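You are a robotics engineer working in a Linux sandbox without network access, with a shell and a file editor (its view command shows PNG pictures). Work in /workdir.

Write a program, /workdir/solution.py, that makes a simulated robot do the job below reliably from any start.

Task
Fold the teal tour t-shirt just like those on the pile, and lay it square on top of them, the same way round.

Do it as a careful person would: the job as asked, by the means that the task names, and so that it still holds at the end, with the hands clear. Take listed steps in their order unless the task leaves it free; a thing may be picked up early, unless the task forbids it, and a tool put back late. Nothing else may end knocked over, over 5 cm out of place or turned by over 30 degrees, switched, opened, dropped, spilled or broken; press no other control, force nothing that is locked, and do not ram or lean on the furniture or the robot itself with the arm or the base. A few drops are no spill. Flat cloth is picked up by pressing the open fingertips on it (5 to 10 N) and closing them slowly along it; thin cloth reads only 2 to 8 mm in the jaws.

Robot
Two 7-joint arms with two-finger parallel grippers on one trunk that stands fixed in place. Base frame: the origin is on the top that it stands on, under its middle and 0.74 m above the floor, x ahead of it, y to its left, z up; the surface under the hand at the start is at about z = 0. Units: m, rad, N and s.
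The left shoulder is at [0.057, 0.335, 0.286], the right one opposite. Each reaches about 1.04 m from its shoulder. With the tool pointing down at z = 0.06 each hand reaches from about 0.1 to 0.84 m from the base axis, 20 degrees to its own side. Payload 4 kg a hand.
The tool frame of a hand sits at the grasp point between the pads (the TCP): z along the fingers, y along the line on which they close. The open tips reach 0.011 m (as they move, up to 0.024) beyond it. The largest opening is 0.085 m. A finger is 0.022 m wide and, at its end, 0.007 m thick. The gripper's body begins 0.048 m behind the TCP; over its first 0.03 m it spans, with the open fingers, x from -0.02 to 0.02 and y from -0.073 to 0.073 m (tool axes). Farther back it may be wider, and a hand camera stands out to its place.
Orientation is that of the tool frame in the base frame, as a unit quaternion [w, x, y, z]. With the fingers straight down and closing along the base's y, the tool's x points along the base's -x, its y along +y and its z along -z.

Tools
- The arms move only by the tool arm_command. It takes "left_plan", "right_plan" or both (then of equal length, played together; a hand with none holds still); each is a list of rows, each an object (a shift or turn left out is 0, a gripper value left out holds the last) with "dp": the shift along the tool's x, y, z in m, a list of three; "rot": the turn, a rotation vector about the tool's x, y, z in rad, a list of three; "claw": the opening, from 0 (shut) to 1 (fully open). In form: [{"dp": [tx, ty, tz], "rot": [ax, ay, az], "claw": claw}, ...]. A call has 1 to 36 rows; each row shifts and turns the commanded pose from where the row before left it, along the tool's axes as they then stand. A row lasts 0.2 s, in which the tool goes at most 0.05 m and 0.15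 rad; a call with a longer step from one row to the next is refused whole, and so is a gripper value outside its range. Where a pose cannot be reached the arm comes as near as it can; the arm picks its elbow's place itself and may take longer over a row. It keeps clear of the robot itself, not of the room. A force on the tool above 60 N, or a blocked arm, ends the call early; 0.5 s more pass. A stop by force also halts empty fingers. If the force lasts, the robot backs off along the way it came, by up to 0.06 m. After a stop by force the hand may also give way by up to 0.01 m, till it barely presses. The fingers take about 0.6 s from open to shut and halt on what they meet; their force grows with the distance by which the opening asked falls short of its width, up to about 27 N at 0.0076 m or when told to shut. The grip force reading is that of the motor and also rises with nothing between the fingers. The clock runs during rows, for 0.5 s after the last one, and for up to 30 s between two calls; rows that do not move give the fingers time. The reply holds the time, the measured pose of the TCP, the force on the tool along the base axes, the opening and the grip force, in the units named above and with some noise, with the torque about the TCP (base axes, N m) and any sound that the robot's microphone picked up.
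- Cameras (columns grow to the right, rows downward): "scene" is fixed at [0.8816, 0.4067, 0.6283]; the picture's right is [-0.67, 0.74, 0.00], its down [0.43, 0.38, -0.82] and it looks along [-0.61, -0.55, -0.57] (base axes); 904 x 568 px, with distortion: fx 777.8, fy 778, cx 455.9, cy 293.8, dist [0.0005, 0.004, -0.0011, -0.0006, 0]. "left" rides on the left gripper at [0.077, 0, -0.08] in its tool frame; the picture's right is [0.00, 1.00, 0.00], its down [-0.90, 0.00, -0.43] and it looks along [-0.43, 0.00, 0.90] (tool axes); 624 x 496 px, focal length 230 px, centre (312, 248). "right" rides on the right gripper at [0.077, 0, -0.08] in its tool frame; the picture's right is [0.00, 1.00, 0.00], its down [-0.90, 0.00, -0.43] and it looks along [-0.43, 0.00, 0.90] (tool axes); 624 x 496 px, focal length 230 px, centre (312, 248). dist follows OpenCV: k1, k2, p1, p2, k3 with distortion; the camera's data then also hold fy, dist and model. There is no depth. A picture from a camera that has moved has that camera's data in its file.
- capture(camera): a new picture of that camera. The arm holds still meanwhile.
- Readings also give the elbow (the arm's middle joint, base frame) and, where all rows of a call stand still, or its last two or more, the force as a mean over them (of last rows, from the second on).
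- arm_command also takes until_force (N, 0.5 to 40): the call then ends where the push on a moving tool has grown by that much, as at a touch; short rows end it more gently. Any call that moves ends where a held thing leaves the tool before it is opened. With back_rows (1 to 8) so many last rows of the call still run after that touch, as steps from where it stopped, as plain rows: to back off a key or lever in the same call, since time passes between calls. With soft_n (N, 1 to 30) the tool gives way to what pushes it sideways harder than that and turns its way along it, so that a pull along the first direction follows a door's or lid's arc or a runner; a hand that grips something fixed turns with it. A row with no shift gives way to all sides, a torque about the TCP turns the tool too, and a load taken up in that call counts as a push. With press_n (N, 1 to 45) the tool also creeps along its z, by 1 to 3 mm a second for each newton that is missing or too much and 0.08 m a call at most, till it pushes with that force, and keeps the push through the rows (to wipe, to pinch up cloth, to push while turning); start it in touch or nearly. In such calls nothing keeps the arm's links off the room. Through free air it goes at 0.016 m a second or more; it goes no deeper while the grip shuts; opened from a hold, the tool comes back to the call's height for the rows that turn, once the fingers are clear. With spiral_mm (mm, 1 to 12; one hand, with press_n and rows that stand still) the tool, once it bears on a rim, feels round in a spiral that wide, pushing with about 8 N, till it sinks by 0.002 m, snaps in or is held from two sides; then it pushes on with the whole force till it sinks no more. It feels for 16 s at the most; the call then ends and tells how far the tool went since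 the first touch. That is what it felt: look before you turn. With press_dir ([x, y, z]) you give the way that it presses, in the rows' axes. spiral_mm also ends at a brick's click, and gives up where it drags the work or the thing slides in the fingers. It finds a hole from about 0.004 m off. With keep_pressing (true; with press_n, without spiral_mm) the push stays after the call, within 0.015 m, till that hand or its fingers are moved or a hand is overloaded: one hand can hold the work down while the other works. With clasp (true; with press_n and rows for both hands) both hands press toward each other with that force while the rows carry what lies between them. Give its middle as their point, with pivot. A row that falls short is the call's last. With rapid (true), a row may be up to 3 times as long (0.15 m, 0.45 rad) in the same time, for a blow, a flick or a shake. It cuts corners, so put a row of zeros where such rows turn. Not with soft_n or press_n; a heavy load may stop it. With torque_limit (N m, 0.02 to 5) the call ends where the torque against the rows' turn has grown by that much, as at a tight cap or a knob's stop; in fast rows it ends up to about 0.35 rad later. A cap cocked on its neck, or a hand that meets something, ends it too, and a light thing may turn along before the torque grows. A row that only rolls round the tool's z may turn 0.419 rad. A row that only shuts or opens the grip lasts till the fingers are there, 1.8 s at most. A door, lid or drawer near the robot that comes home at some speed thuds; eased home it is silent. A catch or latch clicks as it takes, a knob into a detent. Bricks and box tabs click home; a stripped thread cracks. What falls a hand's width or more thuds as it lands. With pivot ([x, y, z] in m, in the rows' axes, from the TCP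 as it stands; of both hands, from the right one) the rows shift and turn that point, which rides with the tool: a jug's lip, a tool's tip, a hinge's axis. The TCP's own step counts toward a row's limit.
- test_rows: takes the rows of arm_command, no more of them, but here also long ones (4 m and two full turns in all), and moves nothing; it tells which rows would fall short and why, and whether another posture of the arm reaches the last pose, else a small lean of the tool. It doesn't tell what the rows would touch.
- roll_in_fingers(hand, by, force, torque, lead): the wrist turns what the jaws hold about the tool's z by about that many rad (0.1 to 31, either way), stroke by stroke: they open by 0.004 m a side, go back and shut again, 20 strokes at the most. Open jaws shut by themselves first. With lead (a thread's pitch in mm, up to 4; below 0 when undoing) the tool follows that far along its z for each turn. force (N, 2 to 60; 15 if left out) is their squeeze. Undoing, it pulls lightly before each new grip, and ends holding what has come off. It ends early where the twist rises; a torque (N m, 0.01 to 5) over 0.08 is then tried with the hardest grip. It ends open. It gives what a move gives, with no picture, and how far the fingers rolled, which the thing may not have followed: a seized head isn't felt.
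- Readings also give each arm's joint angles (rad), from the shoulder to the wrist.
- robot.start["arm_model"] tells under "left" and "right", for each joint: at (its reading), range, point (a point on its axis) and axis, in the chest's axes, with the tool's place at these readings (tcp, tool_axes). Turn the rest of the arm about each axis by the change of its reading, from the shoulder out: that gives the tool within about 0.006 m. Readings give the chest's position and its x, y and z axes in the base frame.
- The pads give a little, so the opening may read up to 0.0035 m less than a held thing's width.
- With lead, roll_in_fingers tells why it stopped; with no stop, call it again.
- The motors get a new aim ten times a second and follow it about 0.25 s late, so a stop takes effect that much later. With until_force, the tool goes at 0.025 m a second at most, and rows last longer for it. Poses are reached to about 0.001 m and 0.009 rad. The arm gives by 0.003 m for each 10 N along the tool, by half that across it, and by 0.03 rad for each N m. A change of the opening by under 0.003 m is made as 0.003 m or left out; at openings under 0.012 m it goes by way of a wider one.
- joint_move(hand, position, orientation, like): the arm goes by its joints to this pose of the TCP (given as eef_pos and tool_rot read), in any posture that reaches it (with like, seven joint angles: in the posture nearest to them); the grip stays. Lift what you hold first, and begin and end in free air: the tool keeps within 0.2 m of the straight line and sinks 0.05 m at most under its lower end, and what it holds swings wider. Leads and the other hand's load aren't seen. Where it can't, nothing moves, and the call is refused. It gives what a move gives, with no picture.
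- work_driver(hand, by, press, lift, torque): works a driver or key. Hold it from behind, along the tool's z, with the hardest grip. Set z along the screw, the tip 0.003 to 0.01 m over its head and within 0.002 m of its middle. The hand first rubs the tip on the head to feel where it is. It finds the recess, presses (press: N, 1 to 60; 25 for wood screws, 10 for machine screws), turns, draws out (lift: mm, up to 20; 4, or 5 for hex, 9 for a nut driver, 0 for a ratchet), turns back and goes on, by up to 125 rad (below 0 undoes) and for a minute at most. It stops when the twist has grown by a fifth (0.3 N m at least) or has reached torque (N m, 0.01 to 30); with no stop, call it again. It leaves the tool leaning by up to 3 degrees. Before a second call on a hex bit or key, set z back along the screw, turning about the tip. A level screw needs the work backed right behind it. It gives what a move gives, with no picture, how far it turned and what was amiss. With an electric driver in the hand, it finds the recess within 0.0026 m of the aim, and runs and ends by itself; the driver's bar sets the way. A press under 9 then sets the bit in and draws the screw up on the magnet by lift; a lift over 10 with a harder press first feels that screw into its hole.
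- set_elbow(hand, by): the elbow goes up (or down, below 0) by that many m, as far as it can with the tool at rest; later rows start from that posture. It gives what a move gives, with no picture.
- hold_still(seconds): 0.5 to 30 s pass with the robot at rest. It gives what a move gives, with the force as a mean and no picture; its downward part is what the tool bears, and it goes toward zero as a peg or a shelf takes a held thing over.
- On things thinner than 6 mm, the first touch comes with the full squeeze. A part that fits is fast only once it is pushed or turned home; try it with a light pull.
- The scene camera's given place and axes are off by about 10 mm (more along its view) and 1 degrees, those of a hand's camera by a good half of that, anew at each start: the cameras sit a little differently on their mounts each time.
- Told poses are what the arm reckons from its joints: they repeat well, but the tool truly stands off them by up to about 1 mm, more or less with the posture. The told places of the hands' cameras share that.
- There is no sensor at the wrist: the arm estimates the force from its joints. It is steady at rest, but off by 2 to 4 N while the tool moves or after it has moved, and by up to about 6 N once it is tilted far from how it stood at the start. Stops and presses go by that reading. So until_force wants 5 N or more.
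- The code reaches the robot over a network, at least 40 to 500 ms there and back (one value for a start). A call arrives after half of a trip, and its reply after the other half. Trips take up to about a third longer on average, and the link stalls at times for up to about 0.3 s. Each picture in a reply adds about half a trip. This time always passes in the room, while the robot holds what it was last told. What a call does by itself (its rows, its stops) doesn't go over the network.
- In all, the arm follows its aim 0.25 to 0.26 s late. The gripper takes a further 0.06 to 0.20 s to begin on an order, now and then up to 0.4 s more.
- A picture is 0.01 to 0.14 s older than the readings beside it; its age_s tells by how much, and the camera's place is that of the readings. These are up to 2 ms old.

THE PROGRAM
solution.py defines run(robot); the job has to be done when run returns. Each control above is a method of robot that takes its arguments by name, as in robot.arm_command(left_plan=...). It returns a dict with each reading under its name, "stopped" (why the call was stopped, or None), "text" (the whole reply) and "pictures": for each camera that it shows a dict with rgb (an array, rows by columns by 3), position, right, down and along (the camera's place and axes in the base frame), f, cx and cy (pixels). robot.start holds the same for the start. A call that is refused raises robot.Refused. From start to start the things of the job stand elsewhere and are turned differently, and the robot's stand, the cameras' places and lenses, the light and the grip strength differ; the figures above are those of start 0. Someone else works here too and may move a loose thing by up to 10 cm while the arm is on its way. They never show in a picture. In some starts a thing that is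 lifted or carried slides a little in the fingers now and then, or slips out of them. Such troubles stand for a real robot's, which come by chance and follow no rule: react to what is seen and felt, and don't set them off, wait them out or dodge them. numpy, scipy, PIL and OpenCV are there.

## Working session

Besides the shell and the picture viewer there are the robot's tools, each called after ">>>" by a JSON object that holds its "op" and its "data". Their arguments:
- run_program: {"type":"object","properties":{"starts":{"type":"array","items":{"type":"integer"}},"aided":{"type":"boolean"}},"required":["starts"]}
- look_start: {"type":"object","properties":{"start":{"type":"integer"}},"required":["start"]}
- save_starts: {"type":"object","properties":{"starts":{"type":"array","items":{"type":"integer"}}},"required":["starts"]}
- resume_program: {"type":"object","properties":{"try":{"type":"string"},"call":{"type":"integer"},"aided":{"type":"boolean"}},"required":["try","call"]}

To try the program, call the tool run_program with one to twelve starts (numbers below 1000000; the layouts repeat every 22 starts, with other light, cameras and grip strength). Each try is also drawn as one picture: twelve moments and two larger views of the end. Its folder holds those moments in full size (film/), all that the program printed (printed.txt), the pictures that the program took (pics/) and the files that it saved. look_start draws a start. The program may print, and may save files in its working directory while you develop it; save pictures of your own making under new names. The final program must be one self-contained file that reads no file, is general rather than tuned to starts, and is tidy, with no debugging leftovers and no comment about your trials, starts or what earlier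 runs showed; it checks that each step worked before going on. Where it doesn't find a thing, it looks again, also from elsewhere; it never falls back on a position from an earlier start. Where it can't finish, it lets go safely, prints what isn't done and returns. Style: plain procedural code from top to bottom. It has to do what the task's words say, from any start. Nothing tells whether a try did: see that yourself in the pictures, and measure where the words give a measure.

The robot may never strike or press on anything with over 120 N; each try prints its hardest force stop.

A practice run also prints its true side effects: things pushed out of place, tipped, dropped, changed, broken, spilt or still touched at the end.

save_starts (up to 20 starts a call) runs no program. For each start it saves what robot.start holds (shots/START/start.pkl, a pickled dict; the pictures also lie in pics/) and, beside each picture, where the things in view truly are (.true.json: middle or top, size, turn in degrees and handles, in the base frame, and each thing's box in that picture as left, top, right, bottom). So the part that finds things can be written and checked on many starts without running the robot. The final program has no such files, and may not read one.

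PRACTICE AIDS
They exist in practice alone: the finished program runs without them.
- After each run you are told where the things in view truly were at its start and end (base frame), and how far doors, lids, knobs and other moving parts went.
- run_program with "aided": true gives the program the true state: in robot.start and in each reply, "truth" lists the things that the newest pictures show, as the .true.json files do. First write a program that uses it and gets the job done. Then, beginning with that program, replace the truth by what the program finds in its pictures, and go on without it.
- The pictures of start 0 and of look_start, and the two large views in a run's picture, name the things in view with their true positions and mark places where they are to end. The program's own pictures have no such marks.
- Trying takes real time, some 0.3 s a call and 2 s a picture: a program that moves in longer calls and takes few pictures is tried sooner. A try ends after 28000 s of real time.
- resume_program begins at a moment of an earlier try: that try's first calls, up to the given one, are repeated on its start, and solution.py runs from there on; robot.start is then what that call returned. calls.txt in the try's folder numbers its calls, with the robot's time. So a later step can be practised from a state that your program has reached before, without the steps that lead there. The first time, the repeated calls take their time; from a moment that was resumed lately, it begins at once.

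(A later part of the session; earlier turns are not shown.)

```bash
cd /workdir; cat src/e_steps.py
```

```text
# ---------------------------------------------------------------- looking about

def view_from(hand, p, z):
    """Look down on p with this hand's camera."""
    out = p - BASE[hand]
    travel({hand: goal(hand, np.r_[BASE[hand] + np.clip(norm(out) - 0.1, 0.27, 0.8) * unit(out), z], 0, lean=0.3)})
    return capture(hand)


def over_pile():
    hand = max(HANDS, key=lambda h: SIDE[h] * place(S["pile"], 0, SUN_V)[1] - 0.2 * SIDE[h])
    travel({OTHER[hand]: parked(OTHER[hand])})
    return view_from(hand, place(S["pile"], 0, SUN_V), 0.45)


def measure_pile(views=()):
    """Look at the pile from straight above; with further views, find its height too."""
    for _ in range(3):
        above, before = over_pile(), S["pile"]
        found = find_pile(above, before)
        if found and views:
            S["pile"] = found[0]
            S["top"] = pile_height(above, views)
            found = find_pile(above, before)
        if found:
            S["pile"] = found[0]
            if views:
                S["width"], S["length"] = found[1:]
            if norm(found[0][0] - before[0]) < 0.04:
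                break
    if views and not found:
        raise Mishap("the pile can't be made out")
    if "planned" not in S or norm(S["planned"] - S["pile"][0]) > 0.015:
        S.update(planned=S["pile"][0], hang={h: hang_site(h) for h in HANDS}, halve={side: halve_site(side) for side in SIDES})
        S["spread"] = {(h, side): spread_site(h, side) for h in HANDS for side in SIDES}


def survey():
    """Calibrate the cameras; find the table and the pile."""
    views = []
    for x, y, z, yaw, lean in ((0.45, 0.22, 0.38, 1.5, 0.1), (0.5, 0.17, 0.3, -0.9, 0.2), (0.38, 0.45, 0.5, -0.5, 0.45),
                               (0.42, 0.2, 0.52, 0, 0.2), (0.3, 0.24, 0.6, 0, 0.45)):
        places = {h: np.array([x, SIDE[h] * y - 0.05, z]) for h in HANDS}
        travel({h: goal(h, p, -SIDE[h] * yaw - azimuth(h, p), lean=lean) for h, p in places.items()})
        views += [capture(h) for h in HANDS]
    S["mounts"] = calibrate(views)
    S["table"] = find_table(views[-4:])
    S["inside"] = on_table(GRID)
    found = next(filter(None, (find_pile(view) for view in views[::-1])), None)
    if not found:
        raise Mishap("the pile is not in sight")
    S["pile"], S["width"], S["length"] = found
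    measure_pile(views)
    shirt = find_shirt(views[-2:], 0.01)
    S["shirt"] = shirt["points"].mean(0) if shirt else place(S["hang"]["right"][0], 0, 0.2)


def look(z=0.006):
    """Look at the shirt with both cameras, from over the place where it was last seen or laid."""
    middle = np.clip(S["shirt"], [0.38, -0.35], [0.6, 0.2])
    places = {h: np.r_[middle + [-0.08, SIDE[h] * 0.2], 0.5] for h in HANDS}
    travel({h: goal(h, p, -azimuth(h, p), lean=0.25) for h, p in places.items()})
    views = [capture(h) for h in HANDS]
    wood = materials(from_above(views[1], S["top"]), S["inside"] > 0.03)[1]
    if (wood & (off_pile(GRID) < -0.015)).sum() * RES ** 2 > 0.002:
        measure_pile()
    shirt = find_shirt(views, z)
    if shirt:
        S["shirt"] = shirt["points"].mean(0)
    return shirt


# ---------------------------------------------------------------- spreading the shirt

def ease_at(hand, p):
    """0 where this hand can pinch well, less where it is hard."""
    return (3 * np.minimum(reach(hand, p, 0.16, 0.9), 0) + 0.2 * np.minimum(reach(hand, p), 0)
            + 3 * np.minimum(off_pile(p) - 0.03, 0) + 3 * np.minimum(on_table(p) - 0.01, 0))


def take(hand, shirt, corner):
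    """Pinch the shirt just inside a corner of its outline."""
    inward = unit(shirt["points"][norm(shirt["points"] - corner) < 0.06].mean(0) - corner)
    pinch({hand: grip_pose(hand, np.r_[corner + 0.02 * inward, 0], perp(inward))}, 0.045)


def pick_up():
    """Pinch the shirt, however it lies, where it sticks out most. Gives the hand that holds it."""
    shirt = look(0.01)
    if not shirt:
        S["shirt"] = place(S["pile"], 0, SUN_V)
        shirt = look(0.01)
    if shirt:
        outline = shirt["outline"]
        tried = sum(0.1 * (norm(outline - p) < 0.04) for p in S["tried"])
        scores = {h: norm(outline - S["shirt"]) + ease_at(h, outline) - tried + 4 * S["spread"][h, 1][1] for h in HANDS}
        hand = max(HANDS, key=lambda h: scores[h].max())
        corner = outline[scores[hand].argmax()]
        if off_pile(corner) > 0.03 and off_pile(outline).max() > 0.09:
            S["tried"].append(corner)
            travel({OTHER[hand]: parked(OTHER[hand])})
            take(hand, shirt, corner)
            return hand
    spot = place(S["pile"], 0.04 * (-1) ** len(S["tried"]), 0.07 + 0.08 * (len(S["tried"]) % 3))
    hand = min(HANDS, key=lambda h: norm(spot - BASE[h]))
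    S["tried"].append(spot)
    travel({OTHER[hand]: parked(OTHER[hand])})
    pinch({hand: grip_pose(hand, np.r_[spot, S["top"] + 0.006], S["pile"][1])}, 0.045)
    return hand


def hang(hand, low):
    """Let the shirt hang from this hand, lay its lowest end on the table and take that with the other hand."""
    other, site = OTHER[hand], S["hang"][hand][0]
    if norm(tip(other) - parked(other)[0]) > 0.05:
        rise = [0, 0, max(0.005, 0.2 - tip(other)[2])]
        move([{other: shifted(other, [0, 0, 0.002], JAW)}, {}, {other: shifted(other, rise)}, {other: parked(other)}])
    back = next((v for v in np.arange(-0.26, -0.06, 0.02) if on_table(place(site, 0, v)) > INLAND), -0.06)
    start, end = [np.array([azimuth(hand, p), norm(p[:2] - BASE[hand]), max(0.4, p[2]), twist])
                  for p, twist in ((tip(hand), twist_of(hand)), (np.r_[place(site, 0, back), 0.8], 0))]
    way = [start + (end - start) * [s, s, min(1, 1.8 * s), s] for s in np.r_[0, eased(15)]]
    move([{hand: goal(hand, np.r_[BASE[hand] + min(r, 0.88) * heading(a), z], twist)} for a, r, z, twist in way], 0.1)
    move([{hand: goal(hand, np.r_[place(site, 0, v), z], 0)} for v, z in np.linspace([back + 0.06, 0.76], [0.44, low], 3)], 0.055)
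    S["shirt"] = place(site, 0, 0.2)
    shirt = holding(hand) and find_shirt([view_from(other, place(site, 0, 0.04), 0.36)], 0.005)
    if not shirt:
        raise Mishap("the shirt does not hang from the hand")
    outline = shirt["outline"]
    far = norm(outline - tip(hand)[:2]) * (within(site, outline)[1] < 0.36)
    take(other, shirt, outline[(far + 0.3 * ease_at(other, outline)).argmax()])


def lay_between(hand, sleeve):
    """Stretch the shirt between the two held corners and lay it down. Gives the site."""
    site = S["spread"][hand, sleeve][0]
    end = np.r_[site[0], 0, np.pi / 2 + wrap(angle(-sleeve * SIDE[hand] * site[1])), min(max(line()[4], 0.56), 0.66)]
    move([{h: goal(h, np.r_[tip(h)[:2], 0.42], twist_of(h)) for h in HANDS}], 0.07)
    glide(end + np.r_[0.25 * site[1], 0.55, 0, 0])
    move([{h: shifted(h, np.r_[SIDE[h] * (0.735 - end[4]) / 2 * heading(end[3]), 0]) for h in HANDS}], 0.02, until_force=6)
    end[4] = line()[4] - 0.008 * bool(S["reply"]["stopped"])
    lay(end, site[1], [(0.46, 0.44), (0.4, 0.39), (0.07, 0.085), (-0.01, S["top"] + 0.016)])
    let_go(HANDS, -0.03 * site[1])
    S["shirt"] = place(site, 0, 0.2)
    return site


def shoulders(collar):
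    """For each side, where to pinch the shoulder and the way in from its edge."""
    frame, run, found = (collar[:2], heading(collar[2])), (HOLD_U - COLLAR_U) / np.cos(SHOULDER_SLOPE), {}
    for side, slope in ((1, collar[3]), (-1, collar[4])):
        inward = frame[1] * np.cos(slope) - side * perp(frame[1]) * np.sin(slope)
        edge = place(frame, side * (COLLAR_U * collar[5] + run * np.cos(slope)), run * np.sin(slope))
        found[side] = edge + 0.016 * inward, inward
    return found


def sleeves_out(shirt, frame):
    """Whether no sleeve is folded back over or under its shoulder, as far as can be seen."""
    spots = place(frame, np.array([[-0.27], [0.27]]), 0.16)
    return all(norm(shirt["points"] - p).min() < 0.015 or room(p) < 0.03 for p in spots)


def corner_at(shirt, scores):
    """The sharp corner of the shirt's outline that scores best, and its score."""
    outline, disc = shirt["outline"], np.hypot(*np.mgrid[-26:27, -26:27]) <= 26
    covered = field(cv2.filter2D((shirt["mask"] | shirt["hidden"]).astype(np.float32), -1, disc / disc.sum()))(outline)
    scores = scores - 6 * np.maximum(covered - 0.29, 0) + 3 * np.minimum(room(outline) - 0.02, 0)
    return outline[(covered + (norm(outline - outline[scores.argmax()]) > 0.03)).argmin()], scores.max()


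def spread():
    """Lay the shirt face up so that both shoulders lie open. Gives each hand's shoulder, and the
    side of u that the left hand gets."""
    hand = next((h for h in HANDS[::-1] if holding(h)), None)
    if not hand:
        open_hands()
        hand = pick_up()
    hang(hand, 0.34)
    hang(OTHER[hand], 0.44)
    sleeve = 1
    for attempt in range(4):
        site = lay_between(hand, sleeve)
        shirt = look()
        if not shirt:
            break
        outline, (misfit, collar) = shirt["outline"], find_collar(shirt)
        face = 1 if max(ink.sum() for ink in shirt["inks"]) > 15 else -1
        if misfit < 0.0034 and min(collar[3:5]) > 0.25:
            frame, spots = (collar[:2], heading(collar[2])), shoulders(collar)
            tips = {side * face: corner_at(shirt, -norm(outline - place(frame, side * 0.35, 0.15))) for side in SIDES}
            margins = {s: side_margin(s) + 9 * min(both(spots[s][0], spots[-s][0], 0.14, 0.8) + 0.015, 0) for s in SIDES}
            side = max(SIDES, key=lambda s: (margins[s], S["halve"][s][1]))
            if (face > 0 and margins[side] >= -0.012 * (attempt + 1) and sleeves_out(shirt, frame)
                    and min(room(spot) for spot, _ in spots.values()) > 0.02):
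                return {h: spots[side * SIDE[h]] for h in HANDS}, side
        else:
            along, out = within(site, outline)
            corner, score = corner_at(shirt, out + 0.5 * sleeve * along - (out < 0.08))
            tips = {face * (-sleeve if sleeve * within(site, corner)[0] > -0.05 else sleeve): (corner, score)}
        hand, sleeve = max(((h, side) for h in HANDS for side in tips),
                           key=lambda k: ease_at(k[0], tips[k[1]][0]) + tips[k[1]][1] + 3 * min(S["spread"][k][1], 0.03))
        if attempt < 3:
            travel({OTHER[hand]: parked(OTHER[hand])})
            take(hand, shirt, tips[sleeve][0])
            hang(hand, 0.44)
    raise Mishap("the collar does not come to lie open")


# ---------------------------------------------------------------- folding

def lift_line(spots, end, toward, z, opening, least):
    """Pinch at each hand's (place, closing direction) and peel the cloth off the table."""
    later = wrap(end[3] - angle(spots["left"][0] - spots["right"][0]))
    ends = {h: end[:2] + SIDE[h] * end[4] / 2 * heading(end[3]) for h in HANDS}
    pinch({h: grip_pose(h, np.r_[spot, 0], closing, later - azimuth(h, ends[h]) + azimuth(h, spot), spots[OTHER[h]][0])
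           for h, (spot, closing) in spots.items()}, opening, least)
    glide(np.r_[inland(line()[:2] + toward), z, line()[3], end[4]])


def halve(spots, side):
    """Lay the shirt down by its shoulders with the hem folded under. Gives its frame and length."""
    site, wanted = S["halve"][side][0], S["length"] + 0.004
    end = np.r_[place(site, 0, HOLD_V), 0, np.pi / 2 + wrap(angle(side * site[1])), 2 * HOLD_U - 0.01]
    lift_line(spots, end, 0.2 * unit(spots["left"][1] + spots["right"][1]), 0.68, 0.04, 0.0018)
    lay(end, site[1], halve_track(wanted + S["longer"]), SKEW * perp(site[1]))
    let_go(HANDS, -0.02 * site[1])
    S["shirt"] = place(site, 0, SUN_V)
    measure_pile()
    frame, length = halved_frame(look(0.012))
    if abs(length - wanted) < 0.06:
        S["longer"] += 0.3 * (wanted - length)
    if abs(length - wanted) > HALVE_TOLERANCE:
        raise Mishap("the fold across is not in its place")
    return frame, length


def halve_track(length):
    hanging, fold = SHIRT_LENGTH - HOLD_V, length - HOLD_V
    hem = 2 * fold + LOOP - hanging
    return [(hem - 0.12, hanging + 0.01), (hem + 0.2, hanging - 0.1), (fold + 0.04, hanging - fold + hem - 0.02),
            (0.01, 0.024), (0, 0.012)]


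def halved_frame(shirt):
    """Frame and length of the halved shirt: square to the fold, from the middle of the collar."""
    frame = shirt and print_frame(shirt)
    if not frame:
        raise Mishap("the print does not lie on top")
    misfit, collar = find_collar(shirt, frame)
    across, (u, v) = np.linspace(-0.14, 0.14, 15), within(frame, shirt["points"])
    slant, length = np.polyfit(across, [v[abs(u - at) < 0.01].max(initial=0) for at in across], 1)
    if misfit > COLLAR_TOLERANCE or min(collar[3:5]) < 0.12 or abs(slant) > 0.13:
        raise Mishap("the collar does not lie open, or the fold across is not straight")
    down = heading(angle(frame[1]) - np.arctan(slant))
    return (collar[:2], down), (place(frame, 0, length) - collar[:2]) @ down


def slide_pile(middle, down):
    """Push the pile sideways till its middle is there and it points that way, with the right hand's open fingers."""
    pile, start = S["pile"], place(S["pile"], 0, S["length"] / 2)
    side = np.sign((middle - start) @ perp(pile[1]))

    def at(share, back=0.0, up=0.0):
        along = unit(pile[1] + share * (down - pile[1]))
        way = side * perp(along)
        p = start + share * (middle - start) + 0.008 * along - (S["width"] / 2 + 0.018 + back) * way
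        out = unit(p - BASE["right"])
        z = turn(np.r_[0.3 * (way @ perp(out)) * out, 0]) @ aim("right", np.r_[p, 0], 0, 0.3 * (way @ out))[:, 2]
        x = unit(np.cross(np.r_[perp(way), 0], z))
        y = np.cross(z, x)
        return np.r_[p, up + 0.009 + 0.013 * z[2] + 0.046 * abs(y[2]) + 0.011 * abs(x[2])], np.c_[x, y, z], JAW

    def clear(share):
        return 0.03 + 0.1 * max(0, -side * at(share, 0.05)[1][:2, 2] @ perp(pile[1]))

    travel({"left": parked("left"), "right": at(0, clear(0), S["top"] + 0.12)})
    move([{"right": at(0, clear(0), up)} for up in (S["top"] + 0.12, S["top"], 0)], 0.025)
    move([{"right": at(share)} for share in np.linspace(0, 1, 8)] + [{}], 0.015)
    S["pile"] = (middle - S["length"] / 2 * down, down)
    move([{"right": at(1, clear(1), up)} for up in (0.002, S["top"] + 0.12)], 0.03)


def stack(frame, length):
    """Lift the halved shirt along one side's fold line and lay it on the pile with both sides folded under."""
    if shortfall():
        S.setdefault("home", (place(S["pile"], 0, S["length"] / 2), S["pile"][1]))
        slide_pile(place(S["pile"], shortfall(), S["length"] / 2), heading(angle(S["pile"][1]) + 0.08))
        measure_pile()
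    half, pile = S["width"] / 2, S["pile"]
    held = {"left": length - 0.018, "right": max(0.07, 2 * length + LOOP - SHIRT_LENGTH + HEM_BITE)}
    middle = (held["left"] + held["right"] + S["length"] - length) / 2
    end = np.r_[place(pile, half - 0.016, middle), S["top"], np.pi / 2 + wrap(angle(pile[1]) - np.pi / 2),
                held["left"] - held["right"]]
    lift_line({h: (place(frame, half, held[h]), perp(frame[1])) for h in HANDS}, end, -0.25 * perp(frame[1]), 0.58, WIDE_PINCH, 0.0048)
    lean = -aim("left", np.r_[place(pile, -half, length), S["top"] + 0.2], 0)[:2, 2] @ perp(pile[1])
    share = np.clip((lean - 0.5) / 0.4, 0, 1)       # cloth hangs off a leaning tool beyond its tips
    lay(end, -perp(pile[1]), stack_track(), share * (0.065 * perp(pile[1]) - 0.05 * pile[1]), 0.11 * share)
    let_go(HANDS, 0.02 * perp(pile[1]))
    S["shirt"] = place(pile, 0, SUN_V)


def stack_track(lead=0.1):
    hanging, fold = S["width"] / 2 + 0.216, S["width"] + 0.01
    first = 2 * fold + 0.012 - hanging
    return [(first - lead - 0.01, hanging + lead + 0.01), (fold + 0.015, hanging - fold - 0.015 + first), (0.01, 0.032), (0, 0.02)]


def check():
    """See that the shirt lies square on the pile. With each fold that is redone, a little more may pass."""
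    S["stacked"] += 1
    image, pile, slack = from_above(over_pile(), S["top"] + 0.022), S["pile"], 0.002 * min(S["stacked"] - 1, 3)
    mask = materials(image, S["inside"] > 0.03)[0] & (S["inside"] > -0.15) & (off_pile(GRID) < 0.15)
    if not any((abs(np.array(within(pile, f[0]))) < [0.02 + slack, 0.028]).all() and f[1] @ pile[1] > np.cos(0.12 + 5 * slack)
               for f in find_prints(ink_in(image, mask))):
        raise Mishap("the shirt does not lie square on the pile, with its collar in the middle")
    u, v = within(pile, contour(ndi.binary_opening(mask, iterations=2)))
    rows, columns = np.linspace(0.06, S["length"] - 0.02, 15), np.linspace(-0.12, 0.12, 15)
    beyond = np.array([[np.max(side * u[abs(v - at) < 0.009], initial=0) - S["width"] / 2 for at in rows] for side in SIDES]
                      + [[np.max(v[abs(u - at) < 0.005], initial=0) - S["length"] for at in columns],
                         [np.max((top_edge(u) - v)[abs(u - at) < 0.005], initial=-1) for at in columns]])
    edges = np.median(beyond, 1)
    oversize = edges.reshape(2, 2).sum(1) - 0.005
    if max(abs(edges).max(), abs(oversize).max()) > 0.018 + slack:
        raise Mishap("the shirt does not match the pile in size and edges")
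    if beyond.max() > 0.024 + slack or (beyond.max(1) - edges).max() > 0.017 + slack / 2:
        raise Mishap("cloth sticks out of the folded shirt")


def withdraw():
    """Put down what is still held, push the pile back if it was fetched, and take the hands away."""
    for hand in HANDS:
        if holding(hand):
            move([{OTHER[hand]: shifted(OTHER[hand], [0, 0, 0.05], JAW)}, {}, {OTHER[hand]: parked(OTHER[hand])}])
            site = S["hang"][hand][0]
            move([{hand: goal(hand, np.r_[p, z], twist_of(hand))} for p, z in
                  ((tip(hand)[:2], 0.6), (place(site, 0, 0.15), 0.6), (place(site, 0, 0.25), 0.1))], 0.06)
    open_hands()
    if "home" in S:
        slide_pile(*S["home"])
    travel({h: parked(h) for h in HANDS})


def run(robot):
    S.clear()
    S.update(robot=robot, reply=robot.start, top=0.05, longer=0.01, stacked=0, tried=[])
    problem = None
    for _ in range(ATTEMPTS):
        try:
            if "shirt" not in S:
                survey()
            stack(*halve(*spread()))
            check()
            problem = None
        except (Mishap, robot.Refused) as mishap:
            problem = mishap
        if not problem or S["reply"]["time"] - robot.start["time"] > TIME_LIMIT:
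            break
    try:
        withdraw()
    except (Mishap, robot.Refused) as mishap:
        print("The hands could not be taken clear:", mishap)
    print(f"The shirt is not folded neatly on the pile: {problem}" if problem else "The shirt lies folded on the pile.")
```

```bash
cd /workdir; cat src/c_see.py src/d_plan.py
```

```text
# ---------------------------------------------------------------- seeing

def capture(hand):
    return hand, S["robot"].capture(camera=hand)["pictures"][hand]


def camera(view, mounts):
    """Place and axes of the view's camera, corrected for how it sits on its mount."""
    hand, picture = view
    axes = np.stack([picture["right"], picture["down"], picture["along"]], 1)
    return picture["position"] + axes @ mounts[hand][:3], axes @ turn(mounts[hand][3:])


def features(picture):
    grey = cv2.createCLAHE(3, (6, 6)).apply(cv2.cvtColor(picture["rgb"], cv2.COLOR_RGB2GRAY))
    no_fingers = np.full(grey.shape, 255, np.uint8)
    no_fingers[int(picture["cy"]) + 40:] = 0
    points, looks = cv2.SIFT_create(1500, contrastThreshold=0.02, enable_precise_upscale=True).detectAndCompute(grey, no_fingers)
    rays = (np.reshape([p.pt for p in points], (-1, 2)) - [picture["cx"] - 0.5, picture["cy"] - 0.5]) / picture["f"]
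    return np.c_[rays, np.ones(len(rays))], looks


def calibrate(views):
    """The errors of the two camera mounts that make the views agree with each other."""
    found, pairs = [features(picture) for _, picture in views], []
    for i, j in itertools.combinations(range(len(views)), 2):
        if min(len(found[i][0]), len(found[j][0])) > 3 and norm(np.subtract(views[i][1]["position"], views[j][1]["position"])) > 0.05:
            same = np.array([(a.queryIdx, a.trainIdx) for a, b in cv2.BFMatcher().knnMatch(found[i][1], found[j][1], 2)
                             if a.distance < 0.75 * b.distance])
            if len(same) > 3:
                pairs.append((i, j, found[i][0][same[:, 0]], found[j][0][same[:, 1]]))

    def pixels_off(x):
        cameras, off = [camera(view, {"left": x[:6], "right": x[6:]}) for view in views], []
        for i, j, a, b in pairs:
            (p, first), (q, second) = cameras[i], cameras[j]
            across_a, across_b = np.cross(q - p, a @ first.T), np.cross(b @ second.T, q - p)
            off.append(views[i][1]["f"] * dot(across_a, b @ second.T)
                       / np.hypot(norm((across_a @ second)[:, :2]), norm((across_b @ first)[:, :2])))
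        return off

    x, likely = np.zeros(12), np.tile([0.005] * 3 + [0.01] * 3, 2)
    for gate, scale in ((14, 3), (4, 1), (1.5, 0.4)):
        pairs = [(i, j, a[abs(off) < gate], b[abs(off) < gate]) for (i, j, a, b), off in zip(pairs, pixels_off(x))]
        x = least_squares(lambda x: np.concatenate(pixels_off(x) + [0.5 * x / likely]), x,
                          x_scale=likely, loss="cauchy", f_scale=scale).x
    return {"left": x[:6], "right": x[6:]}


def from_above(view, z, grid=GRID):
    """The view's colours at the points of a level grid."""
    (origin, axes), picture = camera(view, S["mounts"]), view[1]
    rays = (grid - origin[:2]) @ axes[:2] + (z - origin[2]) * axes[2]
    pixels = rays[..., :2] / np.maximum(rays[..., 2:], 1e-3) * picture["f"] + [picture["cx"] - 0.5, picture["cy"] - 0.5]
    image = cv2.remap(picture["rgb"], np.clip(pixels, -9, 2000).astype(np.float32), None, cv2.INTER_LINEAR)
    return cv2.GaussianBlur(image.astype(np.float32), (0, 0), 0.7) + 1


def tints(image, table):
    """Logarithms of red, green and blue, measured against the wood within the mask table."""
    wood = image[table & (image[..., 0] > 1.25 * image[..., 2]) & (image[..., 0] > 60)]
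    if len(wood) < 100:
        raise Mishap("the table is not in view")
    return np.moveaxis(np.log(image / np.median(wood[::5], 0)), -1, 0)


def materials(image, table):
    """Masks of the cloth, with its print, and of bare wood."""
    r, g, b = tints(image, table)
    teal = ndi.binary_opening((r - g < -0.42) & (r - b < -0.7) & (g > -1.9))
    teal |= ndi.binary_dilation(teal, iterations=2) & (r - b < -0.4) & (r - g < -0.22)
    gold = (g - b > 0.2) & (r - b > 0.2) & (g > -0.15) & ndi.binary_dilation(teal, iterations=14)
    cloth = solid(teal | gold)
    return cloth, (abs(r - b) < 0.4) & (abs(r - g) < 0.2) & (g > -1.1) & ~cloth


def solid(mask):
    mask = ndi.binary_opening(mask)
    return ndi.binary_fill_holes(mask | ndi.binary_closing(mask, iterations=3))


def contour(mask):
    outlines = cv2.findContours(mask.astype(np.uint8), cv2.RETR_EXTERNAL, cv2.CHAIN_APPROX_NONE)[0]
    return max(outlines, key=len)[:, 0, ::-1] * RES + CORNER


def field(values):
    return lambda p: ndi.map_coordinates(values, np.moveaxis((p - CORNER) / RES, -1, 0), order=1, mode="nearest")


def distance_to(mask):
    """A function that tells how far points lie outside the mask (below 0: inside)."""
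    outside, inside = [cv2.distanceTransform(m.astype(np.uint8), cv2.DIST_L2, cv2.DIST_MASK_PRECISE) for m in (~mask, mask)]
    return field(cv2.GaussianBlur(outside - inside - 0.5 * np.sign(outside - inside), (0, 0), 0.8) * RES)


def find_table(views):
    """Outward normals and offsets of the table's four edges."""
    grid = np.stack(np.meshgrid(np.arange(-0.95, 1.25, 0.005), np.arange(-1.3, 1.1, 0.005), indexing="ij"), -1)
    votes, ahead = 0, norm(grid - [0.2, -0.1]) < 0.2
    for view in views:
        image = from_above(view, 0.0, grid)
        r, g, b = tints(image, ahead)
        votes = votes + ((abs(r - g) < 0.12) & (abs(g - b) < 0.2) & (g > -0.45) | materials(image, ahead)[0])
    slope = np.stack(np.gradient(cv2.GaussianBlur(votes.astype(np.float32), (0, 0), 1)), -1)
    points, slope = grid[norm(slope) > 0.05], slope[norm(slope) > 0.05]
    tables = []
    for a in np.radians(np.arange(0, 90, 0.5)):
        normals = heading(a + np.arange(4) * np.pi / 2)
        edges = np.array([np.histogram(points @ n, 260, (0.1, 1.4), weights=-slope @ n)[0] for n in normals])
        tables.append((edges.max(1).sum(), normals, 0.1025 + 0.005 * edges.argmax(1)))
    return max(tables, key=lambda table: table[0])[1:]


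def ink_in(image, mask):
    """How fully each point of the cloth is printed, from 0 to 1."""
    inner = ndi.binary_erosion(mask, iterations=3)
    if not inner.any():
        return np.zeros(mask.shape)
    plain, full = np.percentile(image[inner, 0], [50, 99.5])
    return np.clip((image[..., 0] - 1.5 * plain) / max(full - 1.5 * plain, 10), 0, 1) * inner * (image[..., 0] > 0.9 * image[..., 2])


def find_prints(ink):
    """The frames of the shirts whose print shows: a sun, with lettering below it."""
    disc = np.hypot(*np.mgrid[-12:13, -12:13]) <= 11
    fill, frames = cv2.filter2D(ink, -1, disc / disc.sum()), []
    points, weights = GRID[ink > 0.1], ink[ink > 0.1]
    while fill.max() > 0.6:
        sun = GRID[np.unravel_index(fill.argmax(), fill.shape)]
        fill[norm(GRID - sun) < 0.12] = 0
        for _ in range(3):
            sun = points[(norm(points - sun) < 0.034) & (weights > 0.5)].mean(0)
        letters = (norm(points - sun) > 0.04) & (norm(points - sun) < 0.135)
        offsets, strength = points[letters] - sun, weights[letters]
        if strength.sum() > 40:
            rough = angle(strength @ offsets)
            rows = [(np.sum(ndi.gaussian_filter1d(np.histogram(offsets @ heading(a), 140, (0, 0.14), weights=strength)[0], 2) ** 2), a)
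                    for a in rough + np.radians(np.arange(-10, 10.1, 0.5))]
            down = heading((rough + max(rows)[1]) / 2)
            frames.append((sun - SUN_V * down, down))
    return frames


def top_edge(u):
    """How far the neck or the shoulder lies below the collar's tips."""
    return np.where(abs(u) < COLLAR_U, 0.021 * (1 - (abs(u) / COLLAR_U) ** 2.6), (abs(u) - COLLAR_U) * np.tan(SHOULDER_SLOPE))


def folded_outline(frame, width, length):
    u, v = np.linspace(-1, 1, 15)[:, None] * (width / 2 - 0.015), np.linspace(0.05, length - 0.015, 18)[:, None]
    return np.vstack([place(frame, u, top_edge(u)), place(frame, u, length), place(frame, width / 2, v), place(frame, -width / 2, v)])


def find_pile(view, near=None):
    """Frame, width and length of the folded shirt whose outline fits best round a print, or None."""
    image = from_above(view, S["top"])
    mask = materials(image, S["inside"] > 0.03)[0] & (S["inside"] > -0.15)
    distance, fits = distance_to(mask), []
    size, weight = ([S["width"], S["length"]], 1.0) if "planned" in S else (FOLDED, 0.03)

    def misfit(x, printed):
        frame = x[:2], heading(x[2])
        known = np.r_[weight * (x[3:] - size), within(frame, printed[0]) - np.array([0, 0.01]), 0.1 * wrap(x[2] - angle(printed[1]))]
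        return np.r_[distance(folded_outline(frame, x[3], x[4])), np.tile(known, 8)]

    for frame in find_prints(ink_in(image, mask)):
        if near is None or norm(place(frame, 0, SUN_V) - place(near, 0, SUN_V)) < 0.14:
            x = np.r_[frame[0], angle(frame[1]), size]
            for scale in (0.01, 0.003):
                x = least_squares(misfit, x, args=[frame], loss="cauchy", f_scale=scale, x_scale=[1, 1, 5, 1, 1], max_nfev=30).x
            fits.append((np.median(abs(misfit(x, frame)[:-40])), (x[:2], heading(x[2])), x[3], x[4]))
    best = min(fits, key=lambda fit: fit[0], default=(1,))
    return best[1:] if best[0] < 0.006 else None


def pile_height(above, views):
    """The height at which the other views show the pile's print where the view from above does."""
    origin, sun = camera(above, S["mounts"])[0], place(S["pile"], 0, SUN_V + 0.03)
    patch = np.stack(np.meshgrid(*[np.arange(-0.09, 0.09, RES)] * 2, indexing="ij"), -1)

    def agreement(z):
        grid = origin[:2] + (sun + patch - origin[:2]) * (origin[2] - z) / (origin[2] - S["top"])
        reds = [np.maximum(image[..., 0] - image[..., 2], 0).ravel() for image in (from_above(v, z, grid) for v in [above] + views)]
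        return sum(max(0, unit(reds[0]) @ unit(red)) ** 8 for red in reds[1:])

    return max(np.arange(0.01, 0.14, 0.001), key=agreement)


def hidden_by_pile(view):
    """Mask of what the pile covers in this view."""
    origin = camera(view, S["mounts"])[0]
    foot = folded_outline(S["pile"], S["width"], S["length"])
    corners = np.vstack([foot, origin[:2] + (foot - origin[:2]) * origin[2] / (origin[2] - S["top"])])
    mask = np.zeros(GRID.shape[:2], np.uint8)
    cv2.fillConvexPoly(mask, cv2.convexHull(np.int32((corners - CORNER)[:, ::-1] / RES + 0.5)), 1)
    return cv2.dilate(mask, cv2.getStructuringElement(cv2.MORPH_ELLIPSE, (13, 13))) > 0


def find_shirt(views, z):
    """What the views show of the shirt beside the pile, or None."""
    images, hidden = [from_above(view, z) for view in views], [hidden_by_pile(view) for view in views]
    cloth, wood = np.swapaxes([materials(image, S["inside"] > 0.03) for image in images], 0, 1)
    cloth = (cloth & ~np.array(hidden)).any(0) & ~wood.any(0) & (S["inside"] > -0.01) & (GRID[..., 0] > -0.1)
    parts, count = ndi.label(ndi.binary_opening(cloth))
    sizes = np.bincount(parts[ndi.binary_erosion(cloth, iterations=4)], minlength=count + 2)[1:]
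    if sizes.max() * RES ** 2 < 0.001:
        return None
    mask = solid(parts == 1 + sizes.argmax())
    return {"mask": mask, "points": GRID[mask], "outline": contour(mask), "hidden": np.all(hidden, 0),
            "inks": [ink_in(image, mask & ~covered) for image, covered in zip(images, hidden)]}


def print_frame(shirt):
    frames = [frame for ink in shirt["inks"] for frame in find_prints(ink)[:1]]
    return (np.mean([f[0] for f in frames], 0), unit(np.sum([f[1] for f in frames], 0))) if frames else None


def find_collar(shirt, near=None):
    """Fit the neck and both shoulder lines to the shirt's outline, anywhere or near a frame. Gives the
    misfit and (x, y, direction, slope of the shoulder at +u, of that at -u, scale of the neck)."""
    distance, outline = distance_to(shirt["mask"]), shirt["outline"]
    neck, run = np.linspace(-0.07, 0.07, 15)[:, None], np.arange(0.008, 0.14, 0.012)[:, None]
    weights = np.r_[np.full(15, 1.5), np.tile(np.linspace(1, 0.5, len(run)), 2)]

    def misfit(x):
        frame, scale = (x[:, None, :2], heading(x[:, None, 2])), x[:, 5, None, None]
        edge = [place(frame, neck * scale, top_edge(neck))]
        for side, slope in ((1, x[:, 3, None, None]), (-1, x[:, 4, None, None])):
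            edge.append(place(frame, side * (COLLAR_U * scale + run * np.cos(slope)), run * np.sin(slope)))
        chest = distance(place(frame, np.array([[-0.05], [0], [0.05]]), 0.07))
        return np.c_[distance(np.concatenate(edge, 1)) * weights, np.maximum(chest + 0.03, 0),
                     0.02 * (x[:, 3:5] - SHOULDER_SLOPE), 0.08 * (x[:, 5] - 1)]

    guesses = []
    for steps in range(46, 74, 4):
        ahead = np.roll(outline, steps, 0)
        for side in (1, -1):
            x = np.c_[(outline + ahead) / 2, angle(outline - ahead) + side * np.pi / 2,
                      np.tile([SHOULDER_SLOPE, SHOULDER_SLOPE, 1], (len(outline), 1))]
            guesses.append(x[abs(norm(outline - ahead) - 2 * COLLAR_U) < 0.012])
    guesses = np.vstack(guesses)
    guesses = guesses[room(guesses[:, :2]) > 0.025]
    if near:
        guesses = np.r_[near[0], angle(near[1]), SHOULDER_SLOPE, SHOULDER_SLOPE, 1][None]
    if not len(guesses):
        return 1.0, None
    cost, fits = (np.minimum(abs(misfit(guesses)), 0.012) ** 2).sum(1), []
    for _ in range(4):
        x = guesses[cost.argmin()]
        cost[norm(guesses[:, :2] - x[:2]) < 0.03] = np.inf
        fit = least_squares(lambda x: misfit(x[None])[0], x, loss="soft_l1", f_scale=0.004,
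                            x_scale=[1, 1, 10, 10, 10, 10], max_nfev=25)
        fits.append((np.sqrt(np.mean(fit.fun ** 2)), fit.x))
    return min(fits, key=lambda fit: fit[0])


# ---------------------------------------------------------------- where there is room

def on_table(p):
    normals, offsets = S["table"]
    return (offsets - p @ normals.T).min(-1)


def inland(p):
    """The nearest point over which a lifted shirt may be held."""
    normals, offsets = S["table"]
    return p - np.maximum(p @ normals.T - offsets + INLAND, 0) @ normals


def off_pile(p):
    u, v = within(S["pile"], p)
    q = np.stack([abs(u) - S["width"] / 2, abs(v - S["length"] / 2) - S["length"] / 2], -1)
    return norm(np.maximum(q, 0)) + np.minimum(q.max(-1), 0)


def off_robot(p):
    posts = np.min([norm(p - c) for c in (MAST, *BASE.values())], 0) - 0.05
    return np.minimum(posts, p[..., 0] + 0.02)


def room(p):
    return np.minimum(np.minimum(on_table(p), off_pile(p)), off_robot(p))


def reach(hand, p, near=0.17, far=0.71):
    """Margin by which a hand can work at p."""
    base, r = BASE[hand], norm(p - BASE[hand])
    wrist = base + unit(p - base) * np.maximum(r, 0.27)[..., None]
    return np.min([r - near, far - r, p[..., 0] - 0.02, norm(p - MAST) - 0.14, off_segment(base, wrist, MAST) - 0.12,
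                   off_segment(base, p, BASE[OTHER[hand]]) - 0.17], 0)


def apart(left, right):
    """Margin by which the two arms stay clear of each other."""
    a, b = BASE["left"], BASE["right"]
    crossed = ((dot(perp(left - a), right - a) * dot(perp(left - a), b - a) < 0)
               & (dot(perp(right - b), left - b) * dot(perp(right - b), a - b) < 0))
    return np.minimum(off_segment(a, left, right), off_segment(b, right, left)) - 0.15 - crossed


def both(left, right, near=0.17, far=0.71):
    return np.min([reach("left", left, near, far), reach("right", right, near, far), apart(left, right)], 0)


def best_site(margins_of):
    """The frame whose margins (a list of arrays, in metres) are best, and about the least of them."""
    def score(x):
        margins = np.array(margins_of((x[:, :2], heading(x[:, 2]))))
        return -0.012 * np.log(np.exp(np.minimum(-margins / 0.012, 200)).sum(0))

    def lattice(*axes):
        return np.stack(np.meshgrid(*axes), -1).reshape(-1, 3)

    x = lattice(np.arange(0.0, 0.85, 0.035), np.arange(-0.65, 0.65, 0.035), np.radians(np.arange(0, 360, 10)))
    x = x[on_table(x[:, :2]) > -0.1]
    steps = np.linspace(-1, 1, 7)
    x = (x[score(x).argsort()[-5:], None] + lattice(0.025 * steps, 0.025 * steps, 0.12 * steps)).reshape(-1, 3)
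    s = score(x)
    return (x[s.argmax(), :2], heading(x[s.argmax(), 2])), s.max()


def hang_site(hand):
    """Where the low end of a shirt hung from this hand is laid, and the way the hand then goes."""
    def margins(f):
        ends = [place(f, u, v) for u, v in ((0, 0), (0.08, 0.08), (-0.08, 0.08), (0, 0.16))]
        pairs = [{hand: place(f, 0, 0.44), OTHER[hand]: p} for p in ends]
        return ([room(p) - 0.05 for p in ends] + [reach(OTHER[hand], p) for p in ends]
                + [apart(p["left"], p["right"]) - 0.05 for p in pairs]
                + [reach(hand, place(f, 0, -0.24), 0.33, 0.88), reach(hand, f[0], 0.33, 0.9), reach(hand, place(f, 0, 0.2), 0.26, 0.9),
                   reach(hand, place(f, 0, 0.44), 0.22, 0.9), on_table(place(f, 0, 0.3)) - 0.06,
                   on_table(place(f, 0, 0.44)) - 0.02, on_table(place(f, 0, -0.06)) - 0.14, off_robot(place(f, 0, 0.33)) - 0.1])
    return best_site(margins)


def side_margin(side):
    """Below 0 by as much as the site for halving is tighter on this side than it has to be."""
    return min(0, S["halve"][side][1] - min(0, max(margin for _, margin in S["halve"].values())))


def spread_site(hand, sleeve):
    """Where a shirt comes to lie face up, if this hand holds the sleeve on the side sleeve of u and the other
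    one the opposite hem corner. The frame starts between the hands and points to where the cloth lies."""
    def margins(f):
        def at(x, y):       # x from the held sleeve towards the held hem corner
            return place(f, sleeve * (x - 0.365), y)

        def pair(y):
            return (at(0, y), at(0.73, y))[::SIDE[hand]]

        shoulders = (at(0.05, 0.13), at(0.32, 0.39))
        holds = [both(*shoulders[::way]) + min(0, side_margin(way * sleeve) + 0.005) for way in SIDES]
        return ([room(at(*p)) - 0.02 for p in ((0.03, 0.14), (0.09, 0.27), (0.2, 0.37), (0.33, 0.41))]
                + [np.maximum(*holds), both(*pair(0), far=0.97), both(*pair(0.15), far=0.95), both(*pair(0.42), far=0.95) + 0.03,
                   on_table(at(0.02, 0)), on_table(at(0.3, 0)) - 0.03, on_table(at(0.55, 0)), on_table(at(0.73, 0)) + 0.07,
                   on_table(at(0.5, 0.43)) + 0.06, off_robot(at(0.5, 0.43)) + 0.06, off_robot(at(0.45, 0.3)),
                   off_robot(at(0.55, 0.08)), off_pile(at(0.03, 0.03)) + 0.02, off_pile(at(0.3, 0.15)) + 0.04,
                   0.07 + 0.3 * np.minimum(off_pile(at(0.5, 0.41)), 0.1), 0.12 + 0.15 * np.minimum(off_pile(at(0.6, 0.1)), 0.1)])
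    return best_site(margins)


def shortfall():
    """How far the pile has to come along u, so that the left arm reaches over its far corner."""
    far = BASE["left"] - place(S["pile"], -S["width"] / 2, S["length"] - 0.03)
    return (norm(far) - ARM_REACH + 0.01) / (unit(far) @ perp(S["pile"][1])) if norm(far) > ARM_REACH + 0.02 else 0.0


def halve_site(side):
    """Where the shirt is folded in half, if the left hand holds the shoulder at u = side * HOLD_U."""
    half, length, fetched = S["width"] / 2, S["length"], shortfall() * perp(S["pile"][1])

    def free(p):
        return np.minimum(room(p), off_pile(p - fetched))

    def margins(f):
        def pair(v):
            return place(f, side * HOLD_U, v), place(f, -side * HOLD_U, v)

        foot, neck = place(f, half, length - 0.02), place(f, half, 0.09)
        flaps = [place(f, u, v) for u in (0.23, -0.23) for v in (0.08, 0.22, length)]
        return ([both(foot, neck), free(foot) - 0.04, free(neck) - 0.04, both(*pair(HOLD_V - 0.12), 0.2, 0.9) + 0.02,
                 both(*pair(HOLD_V), far=0.9), both(*pair(0.24), far=0.95), both(*pair(length + 0.04), 0.18, 0.95)]
                + [off_pile(p) - 0.025 for p in pair(HOLD_V)]
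                + [free(place(f, u, v)) for u in (half, 0, -half) for v in (0.02, 0.18, length)]
                + [np.min([on_table(p) + 0.08, off_pile(p - fetched) + (0.01 if fetched.any() else 0.06), off_robot(p) + 0.01], 0)
                   for p in flaps])
    return best_site(margins)
```

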